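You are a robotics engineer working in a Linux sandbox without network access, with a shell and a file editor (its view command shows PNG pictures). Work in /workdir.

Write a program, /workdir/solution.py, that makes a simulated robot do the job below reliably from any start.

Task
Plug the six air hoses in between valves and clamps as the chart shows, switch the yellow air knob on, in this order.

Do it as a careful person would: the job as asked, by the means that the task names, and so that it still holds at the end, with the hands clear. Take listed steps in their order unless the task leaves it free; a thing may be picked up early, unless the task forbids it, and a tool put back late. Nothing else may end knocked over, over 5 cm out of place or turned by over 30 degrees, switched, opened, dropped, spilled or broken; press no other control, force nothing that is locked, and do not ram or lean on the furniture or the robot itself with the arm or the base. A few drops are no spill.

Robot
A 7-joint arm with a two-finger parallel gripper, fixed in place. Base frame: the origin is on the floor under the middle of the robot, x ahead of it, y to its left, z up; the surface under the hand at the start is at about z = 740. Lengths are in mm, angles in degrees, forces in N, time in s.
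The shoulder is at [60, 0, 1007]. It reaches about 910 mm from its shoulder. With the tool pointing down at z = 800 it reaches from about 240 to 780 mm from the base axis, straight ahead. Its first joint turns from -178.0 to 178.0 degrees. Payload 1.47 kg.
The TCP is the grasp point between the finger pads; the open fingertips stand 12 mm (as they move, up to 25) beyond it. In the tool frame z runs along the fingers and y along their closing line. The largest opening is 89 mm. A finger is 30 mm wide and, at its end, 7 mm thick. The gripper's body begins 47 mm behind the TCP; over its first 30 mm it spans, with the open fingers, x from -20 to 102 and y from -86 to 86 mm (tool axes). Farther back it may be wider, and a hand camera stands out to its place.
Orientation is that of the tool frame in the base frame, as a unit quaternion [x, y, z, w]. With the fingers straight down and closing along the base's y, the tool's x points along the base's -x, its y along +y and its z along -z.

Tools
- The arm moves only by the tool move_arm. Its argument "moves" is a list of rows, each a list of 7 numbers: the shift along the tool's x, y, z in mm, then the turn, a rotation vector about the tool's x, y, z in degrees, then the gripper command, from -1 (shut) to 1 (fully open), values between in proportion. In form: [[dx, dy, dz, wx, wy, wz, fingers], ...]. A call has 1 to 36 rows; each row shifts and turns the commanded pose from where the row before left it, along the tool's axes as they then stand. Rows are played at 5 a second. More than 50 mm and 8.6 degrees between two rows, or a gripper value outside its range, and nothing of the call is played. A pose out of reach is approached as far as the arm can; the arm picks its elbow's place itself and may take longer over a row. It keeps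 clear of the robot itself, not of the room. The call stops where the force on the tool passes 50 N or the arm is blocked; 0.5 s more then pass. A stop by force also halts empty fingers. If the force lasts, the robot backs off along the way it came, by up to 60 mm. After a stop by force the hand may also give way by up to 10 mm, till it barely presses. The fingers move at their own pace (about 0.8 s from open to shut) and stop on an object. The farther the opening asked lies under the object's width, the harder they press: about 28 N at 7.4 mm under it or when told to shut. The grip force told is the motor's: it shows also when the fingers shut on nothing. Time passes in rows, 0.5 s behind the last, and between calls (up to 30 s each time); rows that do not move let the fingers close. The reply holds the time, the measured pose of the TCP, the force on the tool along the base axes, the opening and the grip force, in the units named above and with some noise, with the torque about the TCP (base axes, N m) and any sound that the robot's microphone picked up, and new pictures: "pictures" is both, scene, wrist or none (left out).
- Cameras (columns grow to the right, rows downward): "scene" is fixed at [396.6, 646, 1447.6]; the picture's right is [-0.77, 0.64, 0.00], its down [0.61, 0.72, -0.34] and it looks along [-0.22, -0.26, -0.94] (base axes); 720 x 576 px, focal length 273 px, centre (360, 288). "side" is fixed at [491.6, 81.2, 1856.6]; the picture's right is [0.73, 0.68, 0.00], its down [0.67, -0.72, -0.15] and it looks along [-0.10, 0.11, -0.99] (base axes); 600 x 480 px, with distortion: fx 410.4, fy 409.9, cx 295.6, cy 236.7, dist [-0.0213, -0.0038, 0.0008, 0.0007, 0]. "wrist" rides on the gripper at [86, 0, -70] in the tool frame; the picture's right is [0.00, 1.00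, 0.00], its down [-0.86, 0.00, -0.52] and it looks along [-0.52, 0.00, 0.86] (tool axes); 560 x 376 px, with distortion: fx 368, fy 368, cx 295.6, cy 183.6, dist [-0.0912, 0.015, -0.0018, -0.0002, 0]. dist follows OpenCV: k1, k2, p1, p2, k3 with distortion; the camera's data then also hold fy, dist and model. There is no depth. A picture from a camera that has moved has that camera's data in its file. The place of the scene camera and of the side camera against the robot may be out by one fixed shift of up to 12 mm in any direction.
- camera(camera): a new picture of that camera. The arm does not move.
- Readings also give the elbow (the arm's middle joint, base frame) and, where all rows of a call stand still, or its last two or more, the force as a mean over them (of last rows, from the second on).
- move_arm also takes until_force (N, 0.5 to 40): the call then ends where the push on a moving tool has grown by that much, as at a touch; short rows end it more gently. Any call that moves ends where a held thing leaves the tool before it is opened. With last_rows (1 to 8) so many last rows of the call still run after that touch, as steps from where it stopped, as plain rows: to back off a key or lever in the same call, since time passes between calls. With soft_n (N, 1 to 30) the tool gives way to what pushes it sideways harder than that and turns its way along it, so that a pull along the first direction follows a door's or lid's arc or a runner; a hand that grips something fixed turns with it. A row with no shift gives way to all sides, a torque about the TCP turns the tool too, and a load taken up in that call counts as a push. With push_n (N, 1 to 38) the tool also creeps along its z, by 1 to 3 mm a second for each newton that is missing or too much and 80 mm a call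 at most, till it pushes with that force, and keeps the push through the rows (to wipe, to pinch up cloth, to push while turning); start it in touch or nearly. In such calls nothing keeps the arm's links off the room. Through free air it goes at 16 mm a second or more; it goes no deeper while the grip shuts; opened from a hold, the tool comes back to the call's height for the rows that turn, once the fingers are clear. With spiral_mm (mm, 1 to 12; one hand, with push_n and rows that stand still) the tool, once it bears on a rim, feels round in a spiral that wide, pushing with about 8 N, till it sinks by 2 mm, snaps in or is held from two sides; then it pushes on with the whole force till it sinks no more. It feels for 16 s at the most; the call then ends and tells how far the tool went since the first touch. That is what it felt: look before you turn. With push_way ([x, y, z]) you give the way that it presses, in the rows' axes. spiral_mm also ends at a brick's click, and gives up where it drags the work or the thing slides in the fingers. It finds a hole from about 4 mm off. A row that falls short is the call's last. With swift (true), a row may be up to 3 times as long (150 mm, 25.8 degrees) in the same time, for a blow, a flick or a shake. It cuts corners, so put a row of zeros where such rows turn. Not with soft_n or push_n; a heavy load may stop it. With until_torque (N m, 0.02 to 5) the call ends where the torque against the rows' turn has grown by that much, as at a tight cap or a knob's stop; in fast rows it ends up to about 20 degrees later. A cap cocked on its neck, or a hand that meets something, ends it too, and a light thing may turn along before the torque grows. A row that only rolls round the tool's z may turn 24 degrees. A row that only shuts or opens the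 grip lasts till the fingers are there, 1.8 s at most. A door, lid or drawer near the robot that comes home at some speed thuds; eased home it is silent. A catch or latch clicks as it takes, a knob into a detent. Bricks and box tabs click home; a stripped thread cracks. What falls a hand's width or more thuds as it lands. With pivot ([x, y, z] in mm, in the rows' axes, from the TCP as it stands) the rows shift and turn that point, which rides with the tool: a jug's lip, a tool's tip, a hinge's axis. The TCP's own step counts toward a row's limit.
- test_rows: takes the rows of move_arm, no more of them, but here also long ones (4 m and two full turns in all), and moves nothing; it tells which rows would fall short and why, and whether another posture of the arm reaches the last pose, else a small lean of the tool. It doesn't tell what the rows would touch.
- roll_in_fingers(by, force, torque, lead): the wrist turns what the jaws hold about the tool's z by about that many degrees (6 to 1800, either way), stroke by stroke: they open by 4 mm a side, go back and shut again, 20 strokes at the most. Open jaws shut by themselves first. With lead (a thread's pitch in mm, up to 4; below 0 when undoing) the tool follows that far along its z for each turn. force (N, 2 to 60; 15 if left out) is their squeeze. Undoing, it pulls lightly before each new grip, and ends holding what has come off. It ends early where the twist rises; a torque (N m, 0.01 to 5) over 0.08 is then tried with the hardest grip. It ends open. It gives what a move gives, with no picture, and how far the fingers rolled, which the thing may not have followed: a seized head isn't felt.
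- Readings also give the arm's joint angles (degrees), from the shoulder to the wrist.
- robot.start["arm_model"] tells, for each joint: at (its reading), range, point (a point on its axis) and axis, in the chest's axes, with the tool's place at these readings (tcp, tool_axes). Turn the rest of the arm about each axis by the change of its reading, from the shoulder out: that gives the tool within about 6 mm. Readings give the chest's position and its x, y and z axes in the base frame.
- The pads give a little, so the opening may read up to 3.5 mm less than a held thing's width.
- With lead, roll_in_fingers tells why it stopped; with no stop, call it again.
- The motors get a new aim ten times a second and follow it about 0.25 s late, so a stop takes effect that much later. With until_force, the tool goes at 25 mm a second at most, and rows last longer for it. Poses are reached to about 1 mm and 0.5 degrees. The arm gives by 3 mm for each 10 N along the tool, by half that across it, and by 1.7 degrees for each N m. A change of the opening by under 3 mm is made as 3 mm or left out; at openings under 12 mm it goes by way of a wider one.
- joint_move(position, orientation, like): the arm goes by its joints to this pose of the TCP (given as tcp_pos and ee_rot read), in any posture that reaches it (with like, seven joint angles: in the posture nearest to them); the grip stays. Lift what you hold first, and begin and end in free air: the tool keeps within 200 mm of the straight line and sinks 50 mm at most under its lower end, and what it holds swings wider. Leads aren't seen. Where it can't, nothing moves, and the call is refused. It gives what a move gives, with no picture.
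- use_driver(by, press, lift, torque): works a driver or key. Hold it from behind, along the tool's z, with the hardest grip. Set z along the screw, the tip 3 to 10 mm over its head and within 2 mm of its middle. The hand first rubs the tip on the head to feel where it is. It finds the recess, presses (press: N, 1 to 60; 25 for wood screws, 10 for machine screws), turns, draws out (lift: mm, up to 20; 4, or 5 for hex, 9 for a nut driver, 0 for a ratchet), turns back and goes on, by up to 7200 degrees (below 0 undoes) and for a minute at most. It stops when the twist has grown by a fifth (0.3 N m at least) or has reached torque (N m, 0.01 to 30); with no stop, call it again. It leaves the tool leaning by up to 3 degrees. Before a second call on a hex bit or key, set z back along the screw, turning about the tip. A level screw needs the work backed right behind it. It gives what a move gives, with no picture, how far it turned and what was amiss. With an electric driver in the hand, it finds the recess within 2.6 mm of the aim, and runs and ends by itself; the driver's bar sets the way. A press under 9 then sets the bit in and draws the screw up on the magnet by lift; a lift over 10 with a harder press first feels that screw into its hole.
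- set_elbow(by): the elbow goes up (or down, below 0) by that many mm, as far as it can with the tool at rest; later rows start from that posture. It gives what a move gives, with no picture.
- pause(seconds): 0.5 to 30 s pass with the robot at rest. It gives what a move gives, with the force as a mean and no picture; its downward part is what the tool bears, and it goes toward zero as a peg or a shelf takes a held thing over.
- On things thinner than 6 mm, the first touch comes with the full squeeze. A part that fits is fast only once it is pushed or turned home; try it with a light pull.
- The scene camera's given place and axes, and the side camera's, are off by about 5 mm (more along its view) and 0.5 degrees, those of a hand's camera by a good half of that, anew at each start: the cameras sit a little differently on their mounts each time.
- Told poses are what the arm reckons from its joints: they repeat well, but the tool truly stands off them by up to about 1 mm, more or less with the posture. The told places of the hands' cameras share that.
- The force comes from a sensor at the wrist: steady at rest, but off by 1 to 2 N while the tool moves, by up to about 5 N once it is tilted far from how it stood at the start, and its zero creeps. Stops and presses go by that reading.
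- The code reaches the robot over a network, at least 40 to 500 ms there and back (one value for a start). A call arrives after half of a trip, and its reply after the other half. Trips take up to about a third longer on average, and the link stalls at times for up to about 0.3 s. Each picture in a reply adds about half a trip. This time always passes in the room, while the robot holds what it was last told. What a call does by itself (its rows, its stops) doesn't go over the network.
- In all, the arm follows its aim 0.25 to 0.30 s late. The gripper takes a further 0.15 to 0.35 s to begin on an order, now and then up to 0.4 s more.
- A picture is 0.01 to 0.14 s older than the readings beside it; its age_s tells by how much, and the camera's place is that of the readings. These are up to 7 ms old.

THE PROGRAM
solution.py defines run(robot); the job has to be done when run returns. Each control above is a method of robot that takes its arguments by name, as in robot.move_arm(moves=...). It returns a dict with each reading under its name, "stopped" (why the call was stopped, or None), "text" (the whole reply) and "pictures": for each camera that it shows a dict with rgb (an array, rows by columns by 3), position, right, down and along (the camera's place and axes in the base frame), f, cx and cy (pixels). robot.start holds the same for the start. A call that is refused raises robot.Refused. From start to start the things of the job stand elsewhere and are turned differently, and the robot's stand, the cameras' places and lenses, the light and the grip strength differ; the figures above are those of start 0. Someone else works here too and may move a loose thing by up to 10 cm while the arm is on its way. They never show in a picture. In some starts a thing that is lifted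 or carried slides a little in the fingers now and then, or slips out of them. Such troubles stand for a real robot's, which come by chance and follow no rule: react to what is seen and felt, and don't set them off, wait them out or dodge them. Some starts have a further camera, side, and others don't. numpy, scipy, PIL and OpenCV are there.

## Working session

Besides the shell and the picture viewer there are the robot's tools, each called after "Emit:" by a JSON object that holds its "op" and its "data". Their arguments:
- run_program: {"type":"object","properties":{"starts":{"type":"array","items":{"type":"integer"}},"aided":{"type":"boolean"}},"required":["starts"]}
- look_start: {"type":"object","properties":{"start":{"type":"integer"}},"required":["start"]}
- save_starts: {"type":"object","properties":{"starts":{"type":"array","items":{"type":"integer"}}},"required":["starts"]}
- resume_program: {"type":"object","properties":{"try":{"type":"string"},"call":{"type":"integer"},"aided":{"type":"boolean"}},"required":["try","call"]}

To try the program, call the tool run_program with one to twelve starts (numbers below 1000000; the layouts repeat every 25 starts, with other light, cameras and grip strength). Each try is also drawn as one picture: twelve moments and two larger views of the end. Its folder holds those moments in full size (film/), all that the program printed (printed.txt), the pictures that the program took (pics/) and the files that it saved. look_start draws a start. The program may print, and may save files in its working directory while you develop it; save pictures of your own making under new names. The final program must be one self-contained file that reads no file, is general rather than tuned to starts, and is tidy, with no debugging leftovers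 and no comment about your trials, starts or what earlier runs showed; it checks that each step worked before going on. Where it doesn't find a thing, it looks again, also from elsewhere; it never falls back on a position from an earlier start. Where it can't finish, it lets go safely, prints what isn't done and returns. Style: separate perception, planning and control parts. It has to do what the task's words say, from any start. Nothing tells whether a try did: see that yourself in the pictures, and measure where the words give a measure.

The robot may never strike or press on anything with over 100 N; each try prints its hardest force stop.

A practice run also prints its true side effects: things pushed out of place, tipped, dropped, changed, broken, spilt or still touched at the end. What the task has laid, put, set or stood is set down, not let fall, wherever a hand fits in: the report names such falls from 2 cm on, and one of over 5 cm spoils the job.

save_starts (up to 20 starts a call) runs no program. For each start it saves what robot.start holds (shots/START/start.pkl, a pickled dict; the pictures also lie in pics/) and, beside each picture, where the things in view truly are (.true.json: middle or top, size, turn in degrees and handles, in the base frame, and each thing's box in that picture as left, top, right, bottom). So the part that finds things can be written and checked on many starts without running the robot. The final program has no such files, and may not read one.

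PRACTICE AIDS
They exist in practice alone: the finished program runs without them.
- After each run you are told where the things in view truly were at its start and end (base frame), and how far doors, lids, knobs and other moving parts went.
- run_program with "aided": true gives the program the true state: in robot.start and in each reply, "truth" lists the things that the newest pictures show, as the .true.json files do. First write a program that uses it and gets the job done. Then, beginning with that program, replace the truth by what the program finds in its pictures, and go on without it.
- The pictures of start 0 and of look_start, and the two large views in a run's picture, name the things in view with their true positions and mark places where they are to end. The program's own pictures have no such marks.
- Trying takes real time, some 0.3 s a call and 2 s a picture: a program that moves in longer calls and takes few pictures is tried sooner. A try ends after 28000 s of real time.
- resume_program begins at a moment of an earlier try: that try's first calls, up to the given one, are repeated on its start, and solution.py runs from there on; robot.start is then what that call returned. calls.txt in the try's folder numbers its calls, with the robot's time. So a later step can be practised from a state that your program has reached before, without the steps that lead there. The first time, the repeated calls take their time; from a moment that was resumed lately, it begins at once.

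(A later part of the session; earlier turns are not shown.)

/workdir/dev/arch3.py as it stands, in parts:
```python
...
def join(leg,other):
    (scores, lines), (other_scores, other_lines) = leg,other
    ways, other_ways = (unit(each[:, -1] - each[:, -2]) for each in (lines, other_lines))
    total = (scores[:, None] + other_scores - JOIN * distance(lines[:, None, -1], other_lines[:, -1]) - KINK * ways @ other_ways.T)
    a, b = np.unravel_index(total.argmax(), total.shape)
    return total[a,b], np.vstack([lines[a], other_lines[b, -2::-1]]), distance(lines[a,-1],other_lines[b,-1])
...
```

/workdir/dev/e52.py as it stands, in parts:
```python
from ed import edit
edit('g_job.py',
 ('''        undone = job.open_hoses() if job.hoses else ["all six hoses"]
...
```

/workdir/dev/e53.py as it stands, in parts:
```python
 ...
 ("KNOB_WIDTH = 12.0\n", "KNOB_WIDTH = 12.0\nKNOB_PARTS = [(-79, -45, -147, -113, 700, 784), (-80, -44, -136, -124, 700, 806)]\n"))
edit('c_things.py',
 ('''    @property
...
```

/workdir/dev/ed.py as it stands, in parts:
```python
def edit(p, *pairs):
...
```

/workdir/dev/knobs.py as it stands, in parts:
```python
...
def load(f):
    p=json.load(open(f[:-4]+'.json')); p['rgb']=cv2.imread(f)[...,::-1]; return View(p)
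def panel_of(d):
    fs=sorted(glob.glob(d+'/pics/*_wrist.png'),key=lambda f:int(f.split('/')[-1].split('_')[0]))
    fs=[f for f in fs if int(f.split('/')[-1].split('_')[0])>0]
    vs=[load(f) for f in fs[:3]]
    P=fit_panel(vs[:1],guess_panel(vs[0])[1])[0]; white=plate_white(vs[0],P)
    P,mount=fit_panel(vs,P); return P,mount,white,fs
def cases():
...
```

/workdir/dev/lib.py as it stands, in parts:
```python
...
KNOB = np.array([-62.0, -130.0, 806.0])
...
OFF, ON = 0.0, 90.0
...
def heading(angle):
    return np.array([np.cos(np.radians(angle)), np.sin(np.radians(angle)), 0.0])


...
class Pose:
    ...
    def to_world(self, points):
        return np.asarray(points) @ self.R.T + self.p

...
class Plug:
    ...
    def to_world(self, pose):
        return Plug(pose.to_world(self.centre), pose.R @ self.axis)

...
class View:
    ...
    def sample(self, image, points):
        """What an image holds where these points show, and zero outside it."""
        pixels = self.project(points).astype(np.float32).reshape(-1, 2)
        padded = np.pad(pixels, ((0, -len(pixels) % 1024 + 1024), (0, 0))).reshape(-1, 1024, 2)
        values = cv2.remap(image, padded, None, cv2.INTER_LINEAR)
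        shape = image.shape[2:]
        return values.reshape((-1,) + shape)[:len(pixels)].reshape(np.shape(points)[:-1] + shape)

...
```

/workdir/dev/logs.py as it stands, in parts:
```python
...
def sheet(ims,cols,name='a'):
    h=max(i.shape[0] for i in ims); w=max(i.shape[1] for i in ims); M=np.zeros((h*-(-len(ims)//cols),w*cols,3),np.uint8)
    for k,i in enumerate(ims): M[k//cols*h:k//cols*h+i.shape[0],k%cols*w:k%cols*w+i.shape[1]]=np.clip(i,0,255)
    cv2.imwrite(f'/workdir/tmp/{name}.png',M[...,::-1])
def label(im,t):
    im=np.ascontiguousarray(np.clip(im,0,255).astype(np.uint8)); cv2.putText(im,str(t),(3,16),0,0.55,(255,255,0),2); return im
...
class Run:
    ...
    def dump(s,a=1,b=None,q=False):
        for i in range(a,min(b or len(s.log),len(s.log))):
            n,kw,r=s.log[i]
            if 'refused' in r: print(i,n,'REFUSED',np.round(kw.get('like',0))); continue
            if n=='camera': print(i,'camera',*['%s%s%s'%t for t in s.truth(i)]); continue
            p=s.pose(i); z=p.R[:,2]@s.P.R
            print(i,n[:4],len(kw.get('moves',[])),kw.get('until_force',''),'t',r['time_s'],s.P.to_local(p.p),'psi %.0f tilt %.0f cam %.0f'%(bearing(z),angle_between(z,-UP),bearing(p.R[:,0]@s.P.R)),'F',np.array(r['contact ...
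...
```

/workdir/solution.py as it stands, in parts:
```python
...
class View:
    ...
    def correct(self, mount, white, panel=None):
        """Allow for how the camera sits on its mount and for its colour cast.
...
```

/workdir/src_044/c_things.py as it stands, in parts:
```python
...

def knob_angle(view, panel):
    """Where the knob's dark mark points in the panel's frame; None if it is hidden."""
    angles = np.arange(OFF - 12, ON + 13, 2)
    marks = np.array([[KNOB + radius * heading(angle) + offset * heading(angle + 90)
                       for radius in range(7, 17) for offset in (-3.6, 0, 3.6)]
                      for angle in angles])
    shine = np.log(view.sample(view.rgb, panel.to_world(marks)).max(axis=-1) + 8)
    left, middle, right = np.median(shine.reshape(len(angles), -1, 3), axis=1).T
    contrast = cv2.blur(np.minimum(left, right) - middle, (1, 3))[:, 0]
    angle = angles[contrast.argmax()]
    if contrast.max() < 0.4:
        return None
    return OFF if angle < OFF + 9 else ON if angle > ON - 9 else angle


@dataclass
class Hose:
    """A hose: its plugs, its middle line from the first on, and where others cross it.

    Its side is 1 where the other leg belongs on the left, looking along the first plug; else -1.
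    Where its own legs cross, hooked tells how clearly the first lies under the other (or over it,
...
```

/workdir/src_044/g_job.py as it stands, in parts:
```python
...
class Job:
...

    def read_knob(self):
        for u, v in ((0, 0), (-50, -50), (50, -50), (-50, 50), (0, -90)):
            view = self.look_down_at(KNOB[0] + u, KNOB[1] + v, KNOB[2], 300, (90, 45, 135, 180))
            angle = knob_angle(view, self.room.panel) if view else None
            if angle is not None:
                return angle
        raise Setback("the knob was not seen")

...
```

View /workdir/tmp/a.png

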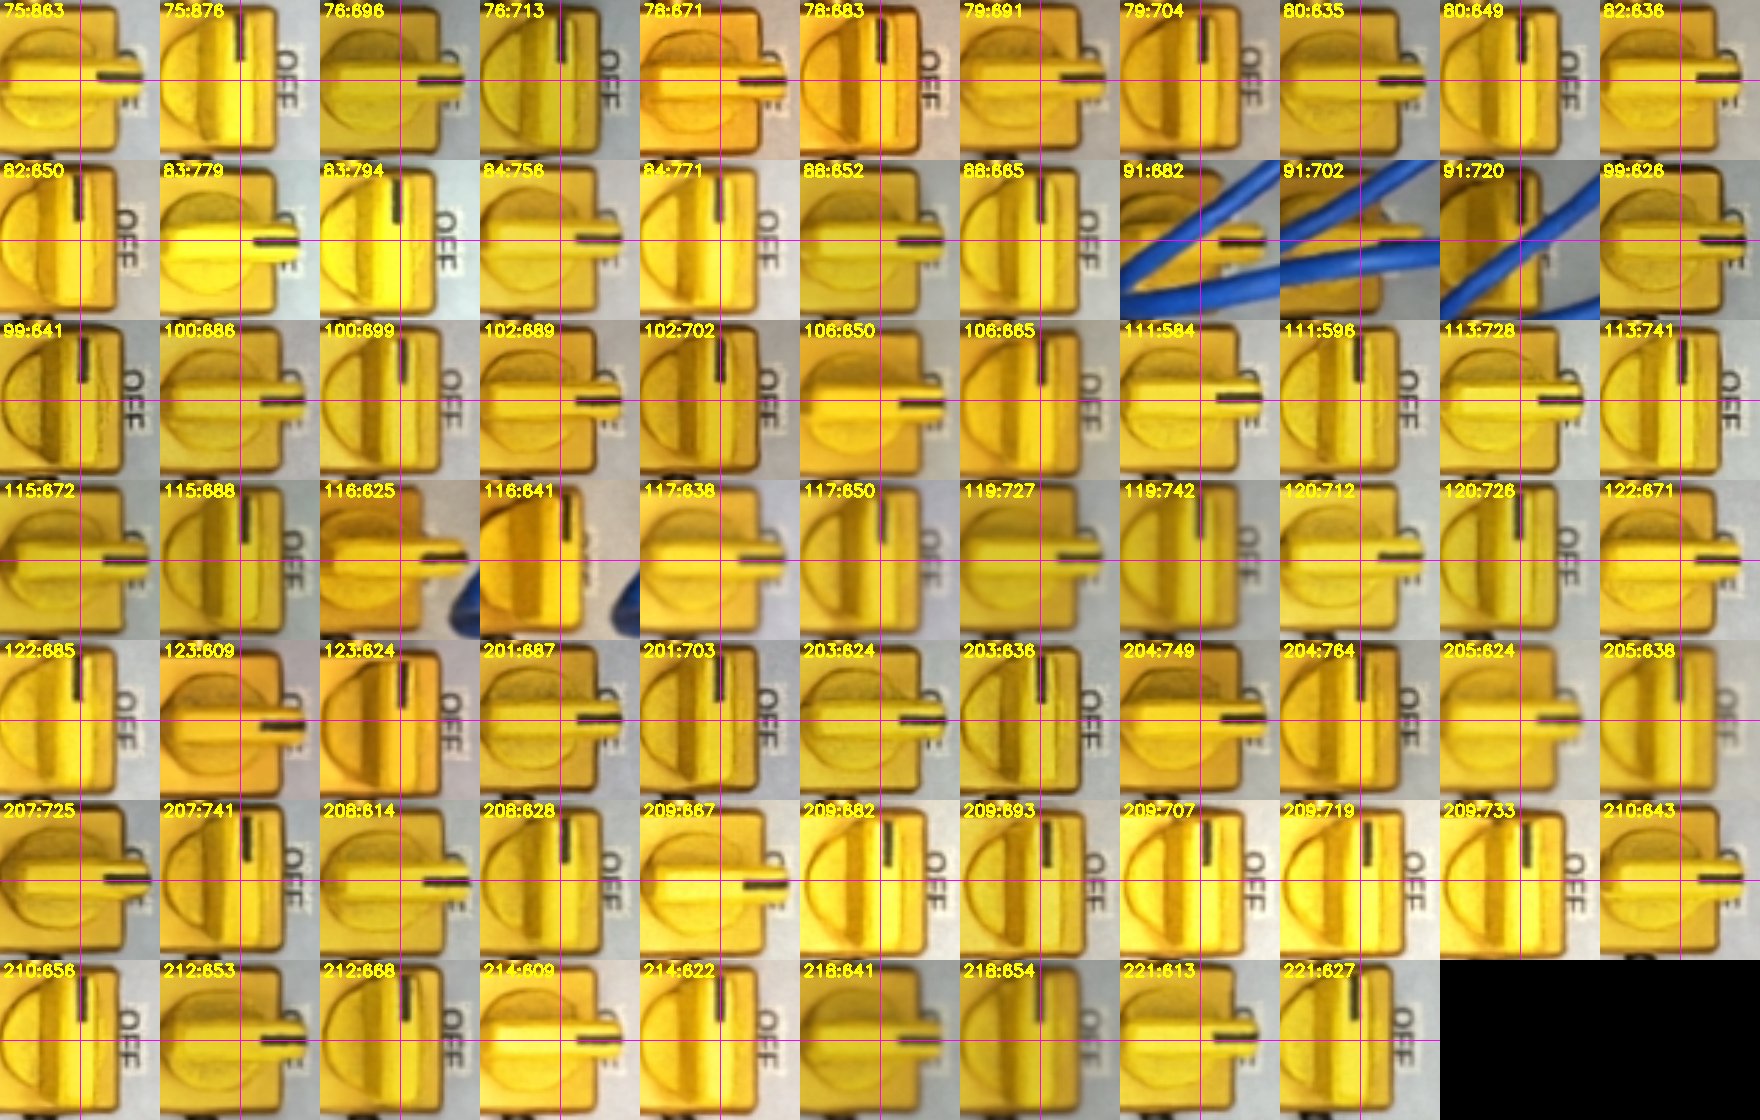

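```bash
cd /workdir/dev; cat > t60.py <<'E'
from knobs import *
def knob2(view, panel, side=3.0):
    angles, shifts = np.arange(OFF - 12, ON + 13, 2), np.arange(-3, 3.1, 0.25)
    radius, offset = np.arange(6.5, 18)[:, None, None], np.array([-side, 0, side])[:, None]
    marks = np.array([[KNOB + radius * heading(angle) + (shift + offset) * heading(angle + 90)
                       for shift in shifts] for angle in angles])
    shine = np.log(view.sample(view.rgb, panel.to_world(marks)).max(axis=-1) + 8)
    left, middle, right = np.moveaxis(shine, -1, 0)
    contrast = (np.minimum(left, right) - middle)
    score=contrast.clip(0).mean(axis=-1)
    a,s=np.unravel_index(score.argmax(),score.shape)
    return angles[a],shifts[s],np.median(contrast[a,s])
for side in (2.0,2.5,3.0):
    print(side,' | '.join('%s %d %.1f %.2f'%(n,*knob2(v,P,side)) for n,v,P in cases()))
E
python3 t60.py
```

```text
2.0 75:863 -2 1.2 0.88 | 75:876 92 -0.2 0.98 | 76:696 0 0.0 1.09 | 76:713 90 -0.2 1.04 | 78:671 0 -0.2 1.00 | 78:683 90 -0.2 0.97 | 79:691 2 0.2 0.94 | 79:704 90 -0.8 0.94 | 80:635 0 -0.2 1.15 | 80:649 90 -0.5 1.08 | 82:636 0 0.8 1.06 | 82:650 92 0.2 0.98 | 83:779 0 -0.5 1.00 | 83:794 90 1.0 0.99 | 84:756 -2 0.8 0.82 | 84:771 90 0.5 0.75 | 88:652 0 -0.2 0.91 | 88:665 90 0.0 0.95 | 91:682 -2 -0.2 1.18 | 91:702 4 -1.2 0.98 | 91:720 90 -0.2 0.83 | 99:626 0 0.0 1.05 | 99:641 88 -0.5 0.97 | 100:686 2 -0.5 0.88 | 100:699 90 -0.8 0.83 | 102:689 2 -0.5 1.07 | 102:702 90 0.0 1.05 | 106:650 0 -0.8 0.98 | 106:665 90 -0.5 0.89 | 111:584 0 0.8 1.07 | 111:596 90 0.5 0.95 | 113:728 0 0.0 1.08 | 113:741 90 -0.5 1.05 | 115:672 -2 0.5 0.89 | 115:688 90 -1.2 0.94 | 116:625 2 0.2 1.01 | 116:641 90 -2.0 0.92 | 117:638 0 0.2 0.70 | 117:650 88 -0.2 0.59 | 119:727 0 0.8 0.76 | 119:742 88 0.5 0.60 | 120:712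 0 1.0 0.89 | 120:726 90 0.5 0.92 | 122:671 0 0.2 1.06 | 122:685 90 0.8 1.01 | 123:609 0 -1.8 0.97 | 123:624 88 -0.2 1.00 | 201:687 0 0.5 1.09 | 201:703 90 0.2 1.05 | 203:624 -2 0.5 1.07 | 203:636 90 -0.2 1.01 | 204:749 0 0.5 1.14 | 204:764 90 -0.2 1.05 | 205:624 0 0.2 0.72 | 205:638 90 0.2 0.56 | 207:725 0 0.2 1.08 | 207:741 92 -2.2 1.09 | 208:614 -2 0.0 1.08 | 208:628 88 -1.0 0.94 | 209:667 2 -1.8 0.82 | 209:682 90 -2.2 0.86 | 209:693 92 -2.2 0.79 | 209:707 90 -2.0 0.77 | 209:719 90 -2.0 0.82 | 209:733 90 -1.8 0.85 | 210:643 0 0.5 1.05 | 210:656 90 -0.5 0.93 | 212:653 0 0.0 1.06 | 212:668 90 -1.5 0.92 | 214:609 2 -0.2 0.79 | 214:622 92 -0.2 0.82 | 218:641 -2 0.5 0.63 | 218:654 90 0.2 0.59 | 221:613 0 0.8 1.01 | 221:627 90 1.8 1.00
2.5 75:863 0 0.8 1.05 | 75:876 92 -0.2 1.10 | 76:696 0 0.0 1.25 | 76:713 90 -0.2 1.21 | 78:671 0 -0.5 1.12 | 78:683 90 -0.5 1.21 | 79:691 0 0.5 1.07 | 79:704 88 -0.5 1.08 | 80:635 0 -0.2 1.32 | 80:649 92 -1.0 1.25 | 82:636 0 0.5 1.20 | 82:650 90 0.8 1.15 | 83:779 -2 0.0 1.11 | 83:794 90 1.0 1.10 | 84:756 0 0.2 0.91 | 84:771 90 0.8 0.86 | 88:652 0 -0.2 1.08 | 88:665 90 0.0 1.07 | 91:682 -2 -0.2 1.30 | 91:702 4 -1.2 1.08 | 91:720 90 -0.2 0.95 | 99:626 0 0.0 1.23 | 99:641 90 -1.0 1.12 | 100:686 2 -0.5 1.02 | 100:699 90 -0.5 0.95 | 102:689 2 -0.5 1.20 | 102:702 88 0.2 1.18 | 106:650 0 -0.5 1.11 | 106:665 90 -0.2 1.03 | 111:584 0 0.8 1.15 | 111:596 90 0.8 1.09 | 113:728 0 0.0 1.25 | 113:741 90 -0.8 1.23 | 115:672 0 0.2 1.04 | 115:688 90 -1.2 1.10 | 116:625 0 0.8 1.16 | 116:641 90 -2.0 1.04 | 117:638 -2 0.8 0.79 | 117:650 90 -0.5 0.68 | 119:727 0 0.8 0.87 | 119:742 90 0.2 0.70 | 120:712 2 0.5 0.99 | 120:726 90 0.5 1.04 | 122:671 0 0.2 1.18 | 122:685 90 0.8 1.17 | 123:609 0 -1.5 1.15 | 123:624 88 -0.2 1.12 | 201:687 0 0.5 1.25 | 201:703 90 0.2 1.19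 | 203:624 0 0.0 1.19 | 203:636 90 -0.2 1.17 | 204:749 2 0.0 1.31 | 204:764 90 -0.2 1.14 | 205:624 0 0.2 0.84 | 205:638 92 -0.2 0.64 | 207:725 -2 1.0 1.24 | 207:741 90 -2.0 1.22 | 208:614 2 -1.0 1.19 | 208:628 90 -1.5 1.10 | 209:667 0 -1.5 0.96 | 209:682 90 -2.2 0.95 | 209:693 92 -2.2 0.92 | 209:707 90 -2.0 0.91 | 209:719 90 -2.2 0.95 | 209:733 90 -1.8 0.96 | 210:643 0 0.8 1.17 | 210:656 90 -0.8 1.09 | 212:653 0 0.2 1.28 | 212:668 92 -2.0 1.07 | 214:609 0 0.0 0.93 | 214:622 92 -0.5 0.98 | 218:641 0 0.0 0.72 | 218:654 90 0.0 0.71 | 221:613 0 0.8 1.14 | 221:627 92 1.2 1.15
3.0 75:863 0 0.8 1.04 | 75:876 92 -0.2 1.13 | 76:696 0 0.0 1.25 | 76:713 90 -0.2 1.19 | 78:671 2 -0.8 1.14 | 78:683 92 -0.8 1.21 | 79:691 0 0.5 1.11 | 79:704 90 -1.0 1.10 | 80:635 0 -0.2 1.35 | 80:649 92 -1.0 1.30 | 82:636 0 0.5 1.22 | 82:650 92 0.2 1.15 | 83:779 -2 0.0 1.11 | 83:794 88 1.5 1.14 | 84:756 0 0.2 0.95 | 84:771 90 0.8 0.88 | 88:652 0 -0.2 1.11 | 88:665 90 0.0 1.10 | 91:682 -2 -0.2 1.32 | 91:702 4 -1.2 1.14 | 91:720 90 -0.5 0.99 | 99:626 -2 0.2 1.26 | 99:641 88 -0.5 1.16 | 100:686 2 -0.5 1.07 | 100:699 90 -0.5 1.00 | 102:689 0 -0.2 1.23 | 102:702 90 0.0 1.18 | 106:650 0 -0.5 1.16 | 106:665 90 -0.2 1.07 | 111:584 0 0.8 1.19 | 111:596 90 0.8 1.14 | 113:728 0 0.0 1.24 | 113:741 90 -0.8 1.21 | 115:672 -2 0.5 1.04 | 115:688 90 -1.2 1.12 | 116:625 0 0.8 1.19 | 116:641 90 -2.0 1.08 | 117:638 0 0.2 0.80 | 117:650 88 0.0 0.72 | 119:727 0 0.8 0.90 | 119:742 90 0.2 0.72 | 120:712 2 0.5 1.02 | 120:726 90 0.5 1.07 | 122:671 0 0.2 1.17 | 122:685 90 0.8 1.18 | 123:609 2 -2.0 1.20 | 123:624 88 -0.2 1.13 | 201:687 0 0.5 1.27 | 201:703 90 0.2 1.21 | 203:624 0 0.0 1.21 | 203:636 90 -0.2 1.20 | 204:749 2 0.0 1.33 | 204:764 90 -0.2 1.10 | 205:624 0 0.2 0.86 | 205:638 90 0.2 0.67 | 207:725 -2 1.0 1.29 | 207:741 92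 -2.2 1.25 | 208:614 2 -1.0 1.24 | 208:628 90 -1.5 1.12 | 209:667 0 -1.5 0.98 | 209:682 90 -2.2 0.97 | 209:693 90 -1.8 0.97 | 209:707 90 -2.0 0.93 | 209:719 90 -2.2 0.98 | 209:733 90 -1.8 0.98 | 210:643 0 0.8 1.20 | 210:656 90 -0.8 1.09 | 212:653 0 0.2 1.30 | 212:668 92 -2.0 1.11 | 214:609 0 0.0 0.93 | 214:622 92 -0.5 0.98 | 218:641 0 0.0 0.77 | 218:654 90 0.0 0.75 | 221:613 0 0.8 1.15 | 221:627 92 1.2 1.17
```

```bash
cd /workdir/dev; cp ../solution.py ../solution_045.py.bak; cat > e55.py <<'E'
from ed import edit
edit('c_things.py',(("def knob_angle(view, panel):","@dataclass\nclass Hose:"),'''def knob_angle(view, panel):
    """Where the knob's dark mark points in the panel's frame; None if it is hidden.

    The mark's own direction tells that, since the whole knob may show a little aside.
    """
    angles, shifts = np.arange(OFF - 12, ON + 13, 2), np.arange(-3, 3.1, 0.25)
    along, aside = np.arange(6.5, 18)[:, None, None], np.array([[-2.5], [0], [2.5]])
    marks = np.array([[KNOB + along * heading(angle) + (shift + aside) * heading(angle + 90)
                       for shift in shifts] for angle in angles])
    shine = np.log(view.sample(view.rgb, panel.to_world(marks)).max(axis=-1) + 8)
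    right, middle, left = np.moveaxis(shine, -1, 0)
    contrast = (np.minimum(left, right) - middle).clip(0)
    best = np.unravel_index(contrast.mean(axis=-1).argmax(), contrast.shape[:2])
    if np.median(contrast[best]) < 0.4:
        return None
    angle = angles[best[0]]
    return OFF if angle < OFF + 7 else ON if angle > ON - 7 else angle


'''))
edit('g_job.py',('''    def read_knob(self):
''','''    def read_knob(self):
        """The knob's angle, from a side where no hose hides its mark."""
'''))
E
python3 e55.py; ./mk.sh; cat > t61.py <<'E'
from knobs import *
print(' '.join('%s=%s'%(n,knob_angle(v,P)) for n,v,P in cases()))
E
python3 t61.py; awk 'length>100' ../solution.py; python3 unused.py; md5sum ../solution.py; rm -rf ../src_046; cp -r ../src ../src_046
```

```text
75:863=0.0 75:876=90.0 76:696=0.0 76:713=90.0 78:671=0.0 78:683=90.0 79:691=0.0 79:704=90.0 80:635=0.0 80:649=90.0 82:636=0.0 82:650=90.0 83:779=0.0 83:794=90.0 84:756=0.0 84:771=90.0 88:652=0.0 88:665=90.0 91:682=0.0 91:702=0.0 91:720=90.0 99:626=0.0 99:641=90.0 100:686=0.0 100:699=90.0 102:689=0.0 102:702=90.0 106:650=0.0 106:665=90.0 111:584=0.0 111:596=90.0 113:728=0.0 113:741=90.0 115:672=0.0 115:688=90.0 116:625=0.0 116:641=90.0 117:638=0.0 117:650=90.0 119:727=0.0 119:742=90.0 120:712=0.0 120:726=90.0 122:671=0.0 122:685=90.0 123:609=0.0 123:624=90.0 201:687=0.0 201:703=90.0 203:624=0.0 203:636=90.0 204:749=0.0 204:764=90.0 205:624=0.0 205:638=90.0 207:725=0.0 207:741=90.0 208:614=0.0 208:628=90.0 209:667=0.0 209:682=90.0 209:693=90.0 209:707=90.0 209:719=90.0 209:733=90.0 210:643=0.0 210:656=90.0 212:653=0.0 212:668=90.0 214:609=0.0 214:622=90.0 218:641=0.0 218:654=90.0 221:613=0.0 221:627=90.0
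once: ['run']
no doc: ['run', '__init__', '__init__', '__init__', '__init__']
13fd17c8fb94f70a90fb1d2c51ba4026  ../solution.py
```

Emit:
{"op": "run_program", "data": {"starts": [300,302,306,311,313,315,316,317,319,320,322,324]}}

```text
start 300: the program ran to its end; ended at 1589 s after 615 calls; force stops 0; side effects: none; picture: runs/046_start300/film.png
truly, at the start (base frame, mm): blue air hose middle [123.0, 468.0, 744.0]; blue hose plug middle [221.0, 406.0, 748.0], turned -54.0 degrees; blue hose plug middle [238.0, 455.0, 748.0], turned 25.0 degrees; blue air hose middle [276.0, 537.0, 746.0]; blue hose plug middle [333.0, 434.0, 748.0], turned -115.0 degrees; blue hose plug middle [369.0, 471.0, 748.0], turned -138.0 degrees; blue air hose middle [303.0, 601.0, 746.0]; blue hose plug middle [402.0, 543.0, 749.0], turned -145.0 degrees; blue hose plug middle [413.0, 572.0, 748.0], turned -88.0 degrees; red air hose middle [672.0, -39.0, 744.0]; red hose plug middle [573.0, 20.0, 748.0], turned 2.0 degrees; red hose plug middle [609.0, 58.0, 748.0], turned -84.0 degrees; red air hose middle [767.0, 29.0, 744.0]; red hose plug middle [662.0, 74.0, 748.0], turned 17.0 degrees; red hose plug middle [690.0, 117.0, 748.0], turned -65.0 degrees; red air hose middle [851.0, 70.0, 744.0]
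truly, at the end (base frame, mm): blue air hose middle [516.0, 319.0, 896.0]; blue hose plug middle [530.0, 318.0, 797.0], turned -31.0 degrees; blue hose plug middle [451.0, 306.0, 799.0], turned 76.0 degrees; blue air hose middle [572.0, 254.0, 902.0]; blue hose plug middle [609.0, 239.0, 797.0], turned 36.0 degrees; blue hose plug middle [519.0, 238.0, 799.0], turned 14.0 degrees; blue air hose middle [491.0, 341.0, 905.0]; blue hose plug middle [451.0, 397.0, 797.0], turned -48.0 degrees; blue hose plug middle [484.0, 272.0, 799.0], turned -26.0 degrees; red air hose middle [473.0, 349.0, 896.0]; red hose plug middle [458.0, 246.0, 800.0], turned -47.0 degrees; red hose plug middle [500.0, 447.0, 797.0], turned -77.0 degrees; red air hose middle [521.0, 317.0, 899.0]; red hose plug middle [424.0, 280.0, 799.0], turned -66.0 degrees; red hose plug middle [580.0, 368.0, 797.0], turned 140.0 degrees; red air hose middle [574.0, 250.0, 890.0]
Done: six hoses are plugged in and the air is on.

start 302: the program ran to its end; ended at 1368 s after 606 calls; force stops 0; side effects: none; picture: runs/046_start302/film.png
truly, at the start (base frame, mm): blue air hose middle [101.0, 511.0, 744.0]; blue hose plug middle [149.0, 405.0, 748.0], turned -88.0 degrees; blue hose plug middle [190.0, 436.0, 748.0], turned -8.0 degrees; blue air hose middle [269.0, 595.0, 744.0]; blue hose plug middle [296.0, 482.0, 748.0], turned -83.0 degrees; blue hose plug middle [343.0, 505.0, 748.0], turned -34.0 degrees; blue air hose middle [280.0, 640.0, 749.0]; blue hose plug middle [371.0, 576.0, 749.0], turned 8.0 degrees; blue hose plug middle [385.0, 621.0, 748.0], turned 146.0 degrees; red air hose middle [656.0, 11.0, 744.0]; red hose plug middle [548.0, 52.0, 748.0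], turned 12.0 degrees; red hose plug middle [577.0, 95.0, 748.0], turned -74.0 degrees; red air hose middle [726.0, 83.0, 744.0]; red hose plug middle [623.0, 136.0, 748.0], turned 6.0 degrees; red hose plug middle [657.0, 175.0, 748.0], turned -81.0 degrees; red air hose middle [834.0, 175.0, 744.0]
truly, at the end (base frame, mm): blue air hose middle [473.0, 350.0, 905.0]; blue hose plug middle [495.0, 354.0, 797.0], turned -48.0 degrees; blue hose plug middle [415.0, 341.0, 799.0], turned 74.0 degrees; blue air hose middle [541.0, 285.0, 904.0]; blue hose plug middle [574.0, 275.0, 798.0], turned 33.0 degrees; blue hose plug middle [483.0, 274.0, 799.0], turned 8.0 degrees; blue air hose middle [454.0, 377.0, 904.0]; blue hose plug middle [449.0, 308.0, 799.0], turned -162.0 degrees; blue hose plug middle [416.0, 433.0, 797.0], turned 112.0 degrees; red air hose middle [469.0, 350.0, 891.0]; red hose plug middle [544.0, 403.0, 798.0], turned 137.0 degrees; red hose plug middle [389.0, 315.0, 800.0], turned 135.0 degrees; red air hose middle [436.0, 384.0, 892.0]; red hose plug middle [422.0, 281.0, 799.0], turned -47.0 degrees; red hose plug middle [465.0, 482.0, 797.0], turned -51.0 degrees; red air hose middle [539.0, 283.0, 889.0]
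Done: six hoses are plugged in and the air is on.

start 306: the program ran to its end; ended at 1480 s after 627 calls; force stops 0; side effects: none; picture: runs/046_start306/film.png
truly, at the start (base frame, mm): blue air hose middle [118.0, 480.0, 746.0]; blue hose plug middle [155.0, 370.0, 748.0], turned 23.0 degrees; blue hose plug middle [195.0, 396.0, 749.0], turned 46.0 degrees; blue air hose middle [154.0, 540.0, 746.0]; blue hose plug middle [241.0, 467.0, 748.0], turned -103.0 degrees; blue hose plug middle [264.0, 503.0, 748.0], turned -116.0 degrees; blue air hose middle [344.0, 668.0, 744.0]; blue hose plug middle [345.0, 553.0, 748.0], turned -112.0 degrees; blue hose plug middle [395.0, 564.0, 748.0], turned -32.0 degrees; red air hose middle [524.0, -87.0, 742.0]; red hose plug middle [465.0, 13.0, 748.0], turned -163.0 degrees; red hose plug middle [514.0, 28.0, 748.0], turned -156.0 degrees; red air hose middle [731.0, 33.0, 746.0]; red hose plug middle [620.0, 64.0, 748.0], turned -100.0 degrees; red hose plug middle [633.0, 77.0, 749.0], turned -128.0 degrees; red air hose middle [794.0, 72.0, 746.0]
truly, at the end (base frame, mm): blue air hose middle [495.0, 232.0, 899.0]; blue hose plug middle [539.0, 239.0, 798.0], turned 32.0 degrees; blue hose plug middle [448.0, 238.0, 800.0], turned -22.0 degrees; blue air hose middle [429.0, 339.0, 898.0]; blue hose plug middle [381.0, 397.0, 797.0], turned -84.0 degrees; blue hose plug middle [413.0, 272.0, 799.0], turned -48.0 degrees; blue air hose middle [428.0, 319.0, 909.0]; blue hose plug middle [380.0, 306.0, 800.0], turned -147.0 degrees; blue hose plug middle [460.0, 318.0, 797.0], turned 85.0 degrees; red air hose middle [445.0, 311.0, 898.0]; red hose plug middle [353.0, 279.0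, 799.0], turned -97.0 degrees; red hose plug middle [509.0, 368.0, 797.0], turned 137.0 degrees; red air hose middle [507.0, 250.0, 889.0]; red hose plug middle [588.0, 288.0, 797.0], turned 139.0 degrees; red hose plug middle [421.0, 212.0, 799.0], turned 122.0 degrees; red air hose middle [394.0, 350.0, 895.0]
Setback at the blue hose 1-B: the arm was stopped: stopped in row 5: the held thing left the tool; the commanded pose is now the measured one
Done: six hoses are plugged in and the air is on.

start 311: the program ran to its end; ended at 1234 s after 565 calls; force stops 0; side effects: none; picture: runs/046_start311/film.png
truly, at the start (base frame, mm): blue air hose middle [124.0, 431.0, 744.0]; blue hose plug middle [200.0, 344.0, 748.0], turned -71.0 degrees; blue hose plug middle [231.0, 386.0, 748.0], turned 8.0 degrees; blue air hose middle [184.0, 615.0, 744.0]; blue hose plug middle [258.0, 526.0, 748.0], turned -79.0 degrees; blue hose plug middle [289.0, 567.0, 748.0], turned 11.0 degrees; blue air hose middle [252.0, 580.0, 745.0]; blue hose plug middle [323.0, 485.0, 748.0], turned -10.0 degrees; blue hose plug middle [352.0, 528.0, 748.0], turned 9.0 degrees; red air hose middle [631.0, -63.0, 744.0]; red hose plug middle [545.0, 14.0, 748.0], turned -9.0 degrees; red hose plug middle [587.0, 44.0, 748.0], turned -95.0 degrees; red air hose middle [655.0, 46.0, 744.0]; red hose plug middle [564.0, 119.0, 748.0], turned -6.0 degrees; red hose plug middle [605.0, 151.0, 748.0], turned -92.0 degrees; red air hose middle [827.0, 129.0, 744.0]
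truly, at the end (base frame, mm): blue air hose middle [459.0, 360.0, 901.0]; blue hose plug middle [495.0, 353.0, 797.0], turned 142.0 degrees; blue hose plug middle [415.0, 342.0, 799.0], turned 73.0 degrees; blue air hose middle [540.0, 290.0, 903.0]; blue hose plug middle [574.0, 274.0, 797.0], turned 31.0 degrees; blue hose plug middle [483.0, 274.0, 800.0], turned -5.0 degrees; blue air hose middle [445.0, 367.0, 908.0]; blue hose plug middle [416.0, 433.0, 798.0], turned -60.0 degrees; blue hose plug middle [449.0, 308.0, 799.0], turned 20.0 degrees; red air hose middle [431.0, 382.0, 895.0]; red hose plug middle [422.0, 281.0, 799.0], turned -49.0 degrees; red hose plug middle [465.0, 482.0, 797.0], turned -66.0 degrees; red air hose middle [481.0, 348.0, 900.0]; red hose plug middle [388.0, 315.0, 799.0], turned -107.0 degrees; red hose plug middle [544.0, 403.0, 797.0], turned 96.0 degrees; red air hose middle [539.0, 286.0, 890.0]
Done: six hoses are plugged in and the air is on.

start 313: the program ran to its end; ended at 1495 s after 607 calls; force stops 0; side effects: none; picture: runs/046_start313/film.png
truly, at the start (base frame, mm): blue air hose middle [210.0, 432.0, 745.0]; blue hose plug middle [242.0, 320.0, 748.0], turned -30.0 degrees; blue hose plug middle [289.0, 347.0, 749.0], turned 131.0 degrees; blue air hose middle [256.0, 446.0, 746.0]; blue hose plug middle [366.0, 398.0, 748.0], turned 76.0 degrees; blue hose plug middle [370.0, 474.0, 748.0], turned 90.0 degrees; blue air hose middle [315.0, 597.0, 744.0]; blue hose plug middle [391.0, 510.0, 748.0], turned -71.0 degrees; blue hose plug middle [421.0, 552.0, 748.0], turned 8.0 degrees; red air hose middle [647.0, -128.0, 744.0]; red hose plug middle [589.0, -28.0, 748.0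], turned -163.0 degrees; red hose plug middle [638.0, -13.0, 748.0], turned -153.0 degrees; red air hose middle [812.0, -26.0, 744.0]; red hose plug middle [702.0, 11.0, 748.0], turned 15.0 degrees; red hose plug middle [729.0, 55.0, 748.0], turned -72.0 degrees; red air hose middle [831.0, 66.0, 744.0]
truly, at the end (base frame, mm): blue air hose middle [605.0, 215.0, 902.0]; blue hose plug middle [645.0, 204.0, 797.0], turned 50.0 degrees; blue hose plug middle [554.0, 203.0, 800.0], turned 42.0 degrees; blue air hose middle [522.0, 302.0, 905.0]; blue hose plug middle [487.0, 362.0, 797.0], turned -81.0 degrees; blue hose plug middle [520.0, 237.0, 799.0], turned -13.0 degrees; blue air hose middle [525.0, 298.0, 899.0]; blue hose plug middle [566.0, 283.0, 797.0], turned 126.0 degrees; blue hose plug middle [486.0, 271.0, 799.0], turned 74.0 degrees; red air hose middle [553.0, 277.0, 897.0]; red hose plug middle [459.0, 244.0, 799.0], turned -72.0 degrees; red hose plug middle [615.0, 332.0, 798.0], turned 147.0 degrees; red air hose middle [506.0, 313.0, 895.0]; red hose plug middle [493.0, 210.0, 799.0], turned -49.0 degrees; red hose plug middle [536.0, 411.0, 797.0], turned -66.0 degrees; red air hose middle [610.0, 215.0, 888.0]
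Setback at the blue hose 2-A: no way through open air
Setback at the red hose 2-A: the fingers met something
Done: six hoses are plugged in and the air is on.

start 315: the program ran to its end; ended at 1556 s after 718 calls; force stops 0; side effects: none; picture: runs/046_start315/film.png
truly, at the start (base frame, mm): blue air hose middle [105.0, 502.0, 746.0]; blue hose plug middle [187.0, 419.0, 748.0], turned 16.0 degrees; blue hose plug middle [199.0, 446.0, 749.0], turned 94.0 degrees; blue air hose middle [131.0, 552.0, 746.0]; blue hose plug middle [241.0, 516.0, 748.0], turned 76.0 degrees; blue hose plug middle [244.0, 552.0, 748.0], turned 31.0 degrees; blue air hose middle [274.0, 683.0, 744.0]; blue hose plug middle [339.0, 588.0, 748.0], turned -78.0 degrees; blue hose plug middle [374.0, 626.0, 748.0], turned 2.0 degrees; red air hose middle [609.0, 44.0, 746.0]; red hose plug middle [502.0, 81.0, 748.0], turned 49.0 degrees; red hose plug middle [517.0, 114.0, 748.0], turned 62.0 degrees; red air hose middle [657.0, 65.0, 746.0]; red hose plug middle [609.0, 166.0, 749.0], turned 72.0 degrees; red hose plug middle [639.0, 180.0, 748.0], turned -11.0 degrees; red air hose middle [776.0, 137.0, 744.0]
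truly, at the end (base frame, mm): blue air hose middle [501.0, 326.0, 902.0]; blue hose plug middle [539.0, 310.0, 797.0], turned 46.0 degrees; blue hose plug middle [448.0, 309.0, 799.0], turned 5.0 degrees; blue air hose middle [416.0, 417.0, 894.0]; blue hose plug middle [414.0, 343.0, 799.0], turned 76.0 degrees; blue hose plug middle [380.0, 468.0, 797.0], turned 29.0 degrees; blue air hose middle [418.0, 403.0, 899.0]; blue hose plug middle [459.0, 389.0, 797.0], turned 137.0 degrees; blue hose plug middle [380.0, 377.0, 799.0], turned 70.0 degrees; red air hose middle [504.0, 322.0, 887.0]; red hose plug middle [421.0, 282.0, 799.0], turned -74.0 degrees; red hose plug middle [588.0, 359.0, 797.0], turned -53.0 degrees; red air hose middle [402.0, 418.0, 894.0]; red hose plug middle [387.0, 316.0, 799.0], turned -50.0 degrees; red hose plug middle [430.0, 517.0, 797.0], turned -56.0 degrees; red air hose middle [450.0, 383.0, 894.0]
Done: six hoses are plugged in and the air is on.

start 316: the program ran to its end; ended at 2422 s after 1137 calls; force stops 1, the hardest at 56 N; side effects: none; picture: runs/046_start316/film.png
truly, at the start (base frame, mm): blue air hose middle [63.0, 528.0, 744.0]; blue hose plug middle [135.0, 438.0, 748.0], turned -73.0 degrees; blue hose plug middle [167.0, 478.0, 748.0], turned 6.0 degrees; blue air hose middle [173.0, 669.0, 744.0]; blue hose plug middle [223.0, 565.0, 748.0], turned -86.0 degrees; blue hose plug middle [263.0, 597.0, 748.0], turned 6.0 degrees; blue air hose middle [256.0, 654.0, 744.0]; blue hose plug middle [324.0, 556.0, 748.0], turned 33.0 degrees; blue hose plug middle [335.0, 607.0, 748.0], turned 46.0 degrees; red air hose middle [646.0, 28.0, 744.0]; red hose plug middle [545.0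, 86.0, 748.0], turned 3.0 degrees; red hose plug middle [581.0, 124.0, 748.0], turned -84.0 degrees; red air hose middle [740.0, 119.0, 744.0]; red hose plug middle [627.0, 144.0, 748.0], turned 21.0 degrees; red hose plug middle [649.0, 191.0, 748.0], turned -66.0 degrees; red air hose middle [822.0, 213.0, 744.0]
truly, at the end (base frame, mm): blue air hose middle [458.0, 342.0, 879.0]; blue hose plug middle [460.0, 389.0, 798.0], turned -50.0 degrees; blue hose plug middle [380.0, 377.0, 799.0], turned 72.0 degrees; blue air hose middle [421.0, 410.0, 896.0]; blue hose plug middle [413.0, 343.0, 799.0], turned 100.0 degrees; blue hose plug middle [381.0, 468.0, 798.0], turned 42.0 degrees; blue air hose middle [477.0, 294.0, 900.0]; blue hose plug middle [539.0, 310.0, 797.0], turned 23.0 degrees; blue hose plug middle [448.0, 309.0, 799.0], turned -156.0 degrees; red air hose middle [460.0, 355.0, 868.0]; red hose plug middle [353.0, 350.0, 799.0], turned -93.0 degrees; red hose plug middle [509.0, 438.0, 797.0], turned 144.0 degrees; red air hose middle [517.0, 347.0, 860.0]; red hose plug middle [421.0, 282.0, 799.0], turned 39.0 degrees; red hose plug middle [589.0, 359.0, 797.0], turned 180.0 degrees; red air hose middle [401.0, 419.0, 894.0]
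Setback at the blue hose 2-A: the fingers came down on something
Setback at the red hose 2-A: the arm was stopped: stopped in row 6: the held thing left the tool; the commanded pose is now the measured one
Setback at the red hose 2-A: the loose plug stands where it cannot be taken
Setback at the red hose 2-A: the plug does not lie well in the fingers
Setback at the red hose 2-A: the loose plug was not found
Setback at the red hose 2-A: the arm was stopped: stopped in row 17: the force on the tool changed by as much as was asked; the commanded pose now lies on the row's line, as far along as the tool got
Setback at the red hose 2-A: the arm was stopped: stopped in row 5: the held thing left the tool; the commanded pose is now the measured one
Setback at the red hose 3-C: the loose plug stands where it cannot be taken
Setback at the red hose 3-C: the loose plug stands where it cannot be taken
Done: six hoses are plugged in and the air is on.

start 317: the program ran to its end; ended at 1345 s after 632 calls; force stops 0; side effects: none; picture: runs/046_start317/film.png
truly, at the start (base frame, mm): blue air hose middle [335.0, 182.0, 744.0]; blue hose plug middle [296.0, 73.0, 748.0], turned -131.0 degrees; blue hose plug middle [348.0, 67.0, 748.0], turned -52.0 degrees; blue air hose middle [510.0, 203.0, 746.0]; blue hose plug middle [418.0, 133.0, 748.0], turned 141.0 degrees; blue hose plug middle [470.0, 90.0, 748.0], turned 149.0 degrees; blue air hose middle [551.0, 212.0, 746.0]; blue hose plug middle [557.0, 99.0, 749.0], turned 95.0 degrees; blue hose plug middle [595.0, 105.0, 748.0], turned -117.0 degrees; red air hose middle [389.0, -496.0, 744.0]; red hose plug middle [312.0, -408.0, 748.0], turned -29.0 degrees; red hose plug middle [352.0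, -389.0, 748.0], turned -68.0 degrees; red air hose middle [472.0, -485.0, 745.0]; red hose plug middle [429.0, -382.0, 748.0], turned 93.0 degrees; red hose plug middle [469.0, -379.0, 749.0], turned 67.0 degrees; red air hose middle [564.0, -526.0, 744.0]
truly, at the end (base frame, mm): blue air hose middle [460.0, -139.0, 860.0]; blue hose plug middle [436.0, -102.0, 799.0], turned -178.0 degrees; blue hose plug middle [500.0, -150.0, 797.0], turned 78.0 degrees; blue air hose middle [461.0, -244.0, 896.0]; blue hose plug middle [500.0, -262.0, 798.0], turned 1.0 degrees; blue hose plug middle [435.0, -198.0, 799.0], turned -23.0 degrees; blue air hose middle [487.0, -96.0, 903.0]; blue hose plug middle [500.0, -38.0, 797.0], turned -134.0 degrees; blue hose plug middle [435.0, -150.0, 799.0], turned -12.0 degrees; red air hose middle [480.0, -93.0, 897.0]; red hose plug middle [397.0, -150.0, 800.0], turned -99.0 degrees; red hose plug middle [569.0, -38.0, 798.0], turned -106.0 degrees; red air hose middle [494.0, -222.0, 894.0]; red hose plug middle [570.0, -262.0, 797.0], turned 147.0 degrees; red hose plug middle [398.0, -198.0, 799.0], turned 96.0 degrees; red air hose middle [489.0, -144.0, 898.0]
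Setback at the blue hose 3-C: the arm was stopped: stopped in row 5: the held thing left the tool; the commanded pose is now the measured one
Done: six hoses are plugged in and the air is on.

start 319: the program ran to its end; ended at 640 s after 268 calls; force stops 0; side effects: none; picture: runs/046_start319/film.png
truly, at the start (base frame, mm): blue air hose middle [43.0, 491.0, 744.0]; blue hose plug middle [114.0, 399.0, 748.0], turned -74.0 degrees; blue hose plug middle [147.0, 439.0, 748.0], turned 5.0 degrees; blue air hose middle [142.0, 623.0, 744.0]; blue hose plug middle [198.0, 522.0, 748.0], turned -83.0 degrees; blue hose plug middle [236.0, 556.0, 748.0], turned -4.0 degrees; blue air hose middle [222.0, 665.0, 744.0]; blue hose plug middle [286.0, 568.0, 748.0], turned -78.0 degrees; blue hose plug middle [321.0, 605.0, 748.0], turned 1.0 degrees; red air hose middle [621.0, -11.0, 744.0]; red hose plug middle [514.0, 34.0, 748.0], turned -6.0 degrees; red hose plug middle [544.0, 76.0, 748.0], turned -59.0 degrees; red air hose middle [724.0, 46.0, 744.0]; red hose plug middle [609.0, 56.0, 748.0], turned 21.0 degrees; red hose plug middle [621.0, 91.0, 748.0], turned -19.0 degrees; red air hose middle [710.0, 86.0, 750.0]
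truly, at the end (base frame, mm): blue air hose middle [393.0, 303.0, 871.0]; blue hose plug middle [344.0, 341.0, 799.0], turned -151.0 degrees; blue hose plug middle [424.0, 353.0, 798.0], turned -173.0 degrees; blue air hose middle [368.0, 375.0, 907.0]; blue hose plug middle [345.0, 433.0, 797.0], turned -72.0 degrees; blue hose plug middle [378.0, 308.0, 799.0], turned 40.0 degrees; blue air hose middle [222.0, 665.0, 744.0]; blue hose plug middle [286.0, 568.0, 748.0], turned -77.0 degrees; blue hose plug middle [321.0, 605.0, 748.0], turned 1.0 degrees; red air hose middle [410.0, 349.0, 900.0]; red hose plug middle [318.0, 315.0, 800.0], turned -105.0 degrees; red hose plug middle [474.0, 403.0, 797.0], turned 125.0 degrees; red air hose middle [724.0, 46.0, 744.0]; red hose plug middle [609.0, 56.0, 748.0], turned 21.0 degrees; red hose plug middle [621.0, 91.0, 748.0], turned -19.0 degrees; red air hose middle [710.0, 86.0, 750.0]
Setback at the red hose 2-A: the ports cannot be reached
Gave up, as the ports cannot be reached. Not done: the red hose 2-A, the blue hose 3-C, the red hose 3-C, the air knob.

start 320: the program ran to its end; ended at 1366 s after 641 calls; force stops 0; side effects: none; picture: runs/046_start320/film.png
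truly, at the start (base frame, mm): blue air hose middle [349.0, 126.0, 744.0]; blue hose plug middle [318.0, 15.0, 748.0], turned -127.0 degrees; blue hose plug middle [370.0, 12.0, 748.0], turned -48.0 degrees; blue air hose middle [493.0, 163.0, 744.0]; blue hose plug middle [428.0, 62.0, 748.0], turned -157.0 degrees; blue hose plug middle [477.0, 52.0, 748.0], turned -150.0 degrees; blue air hose middle [617.0, 199.0, 746.0]; blue hose plug middle [559.0, 103.0, 748.0], turned 58.0 degrees; blue hose plug middle [595.0, 94.0, 750.0], turned 100.0 degrees; red air hose middle [317.0, -566.0, 744.0]; red hose plug middle [335.0, -451.0, 748.0], turned -66.0 degrees; red hose plug middle [383.0, -471.0, 748.0], turned -152.0 degrees; red air hose middle [463.0, -590.0, 744.0]; red hose plug middle [453.0, -473.0, 748.0], turned -78.0 degrees; red hose plug middle [484.0, -482.0, 748.0], turned -44.0 degrees; red air hose middle [583.0, -608.0, 746.0]
truly, at the end (base frame, mm): blue air hose middle [483.0, -156.0, 903.0]; blue hose plug middle [500.0, -88.0, 797.0], turned -133.0 degrees; blue hose plug middle [435.0, -199.0, 800.0], turned -113.0 degrees; blue air hose middle [473.0, -141.0, 896.0]; blue hose plug middle [435.0, -152.0, 800.0], turned 163.0 degrees; blue hose plug middle [500.0, -200.0, 797.0], turned 64.0 degrees; blue air hose middle [484.0, -273.0, 902.0]; blue hose plug middle [435.0, -248.0, 799.0], turned 135.0 degrees; blue hose plug middle [500.0, -311.0, 798.0], turned 167.0 degrees; red air hose middle [486.0, -199.0, 896.0]; red hose plug middle [397.0, -152.0, 799.0], turned -151.0 degrees; red hose plug middle [570.0, -200.0, 798.0], turned 71.0 degrees; red air hose middle [485.0, -279.0, 893.0]; red hose plug middle [398.0, -248.0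, 800.0], turned -109.0 degrees; red hose plug middle [570.0, -312.0, 797.0], turned -69.0 degrees; red air hose middle [483.0, -128.0, 886.0]
Setback at the red hose 1-B: the fingers came down on something
Done: six hoses are plugged in and the air is on.

start 322: the program ran to its end; ended at 1215 s after 559 calls; force stops 0; side effects: none; picture: runs/046_start322/film.png
truly, at the start (base frame, mm): blue air hose middle [50.0, 475.0, 744.0]; blue hose plug middle [154.0, 424.0, 748.0], turned 72.0 degrees; blue hose plug middle [166.0, 474.0, 748.0], turned 64.0 degrees; blue air hose middle [115.0, 655.0, 744.0]; blue hose plug middle [202.0, 579.0, 748.0], turned -63.0 degrees; blue hose plug middle [227.0, 624.0, 748.0], turned 16.0 degrees; blue air hose middle [192.0, 737.0, 744.0]; blue hose plug middle [261.0, 644.0, 748.0], turned -75.0 degrees; blue hose plug middle [294.0, 683.0, 748.0], turned 4.0 degrees; red air hose middle [498.0, 50.0, 744.0]; red hose plug middle [431.0, 145.0, 748.0], turned -29.0 degrees; red hose plug middle [479.0, 164.0, 748.0], turned -109.0 degrees; red air hose middle [679.0, 121.0, 744.0]; red hose plug middle [589.0, 195.0, 748.0], turned -6.0 degrees; red hose plug middle [630.0, 226.0, 748.0], turned -93.0 degrees; red air hose middle [724.0, 203.0, 744.0]
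truly, at the end (base frame, mm): blue air hose middle [396.0, 417.0, 907.0]; blue hose plug middle [424.0, 424.0, 797.0], turned -44.0 degrees; blue hose plug middle [344.0, 412.0, 799.0], turned 52.0 degrees; blue air hose middle [412.0, 443.0, 871.0]; blue hose plug middle [378.0, 378.0, 799.0], turned 99.0 degrees; blue hose plug middle [345.0, 503.0, 798.0], turned 44.0 degrees; blue air hose middle [466.0, 361.0, 902.0]; blue hose plug middle [503.0, 345.0, 797.0], turned 45.0 degrees; blue hose plug middle [412.0, 344.0, 799.0], turned -2.0 degrees; red air hose middle [415.0, 414.0, 893.0]; red hose plug middle [318.0, 385.0, 799.0], turned -76.0 degrees; red hose plug middle [474.0, 474.0, 797.0], turned 139.0 degrees; red air hose middle [373.0, 457.0, 899.0]; red hose plug middle [351.0, 352.0, 799.0], turned -76.0 degrees; red hose plug middle [395.0, 553.0, 797.0], turned -124.0 degrees; red air hose middle [467.0, 356.0, 893.0]
Done: six hoses are plugged in and the air is on.

start 324: the program ran to its end; ended at 1325 s after 619 calls; force stops 0; side effects: none; picture: runs/046_start324/film.png
truly, at the start (base frame, mm): blue air hose middle [161.0, 527.0, 744.0]; blue hose plug middle [239.0, 441.0, 748.0], turned -69.0 degrees; blue hose plug middle [269.0, 484.0, 748.0], turned 10.0 degrees; blue air hose middle [210.0, 599.0, 744.0]; blue hose plug middle [296.0, 522.0, 748.0], turned -64.0 degrees; blue hose plug middle [321.0, 567.0, 748.0], turned 15.0 degrees; blue air hose middle [295.0, 725.0, 744.0]; blue hose plug middle [353.0, 625.0, 748.0], turned -81.0 degrees; blue hose plug middle [391.0, 661.0, 748.0], turned -2.0 degrees; red air hose middle [647.0, -2.0, 744.0]; red hose plug middle [580.0, 92.0, 748.0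], turned -22.0 degrees; red hose plug middle [628.0, 112.0, 748.0], turned -108.0 degrees; red air hose middle [749.0, 116.0, 744.0]; red hose plug middle [651.0, 175.0, 748.0], turned 9.0 degrees; red hose plug middle [685.0, 214.0, 748.0], turned -64.0 degrees; red air hose middle [811.0, 173.0, 744.0]
truly, at the end (base frame, mm): blue air hose middle [503.0, 403.0, 898.0]; blue hose plug middle [530.0, 389.0, 797.0], turned 135.0 degrees; blue hose plug middle [451.0, 377.0, 799.0], turned 76.0 degrees; blue air hose middle [495.0, 415.0, 902.0]; blue hose plug middle [451.0, 468.0, 797.0], turned -43.0 degrees; blue hose plug middle [484.0, 343.0, 799.0], turned -17.0 degrees; blue air hose middle [574.0, 324.0, 903.0]; blue hose plug middle [609.0, 310.0, 797.0], turned 31.0 degrees; blue hose plug middle [519.0, 309.0, 800.0], turned 24.0 degrees; red air hose middle [505.0, 398.0, 899.0]; red hose plug middle [579.0, 438.0, 797.0], turned 163.0 degrees; red hose plug middle [424.0, 350.0, 799.0], turned 138.0 degrees; red air hose middle [475.0, 418.0, 892.0]; red hose plug middle [458.0, 316.0, 799.0], turned -47.0 degrees; red hose plug middle [500.0, 517.0, 797.0], turned -45.0 degrees; red air hose middle [575.0, 321.0, 890.0]
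Setback at the blue hose 1-B: the arm was stopped: stopped in row 6: the held thing left the tool; the commanded pose is now the measured one
Done: six hoses are plugged in and the air is on.
```

```bash
cd /workdir/dev; cp ../solution.py ../solution_046.py.bak; cat > t62.py <<'E'
from knobs import *
d='/workdir/runs/046_start319'
P,mount,white,fs=panel_of(d)
print([f.split('/')[-1][:3] for f in fs])
vs=[load(f) for f in fs]
for v in vs: v.correct(mount,white,P)
pickle.dump((P,mount,white,fs),open('p319.pkl','wb'))
sheet([label(v.rgb,f.split('/')[-1][:3]) for v,f in list(zip(vs,fs))[-12:] if 1],4)
E
python3 t62.py; tail -12 ../runs/046_start319/calls.txt; grep -n -i "stop\|force" ../runs/046_start316/calls.txt | head
```

```text
['002', '005', '009', '011', '015', '023', '038', '066', '069', '071', '076', '083', '103', '105', '108', '111', '115', '130', '136', '150', '167', '170', '172', '178', '185', '210', '212', '214', '218', '223', '245', '272', '275', '277', '281', '287', '304', '307', '310']
255 606.7 s move_arm
256 608.5 s move_arm
257 618.6 s move_arm
258 621.2 s joint_move
259 623.0 s move_arm
260 623.3 s camera
261 627.0 s joint_move
262 627.3 s camera
263 630.3 s joint_move
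264 632.1 s joint_move
265 632.4 s camera
266 640.0 s move_arm
```

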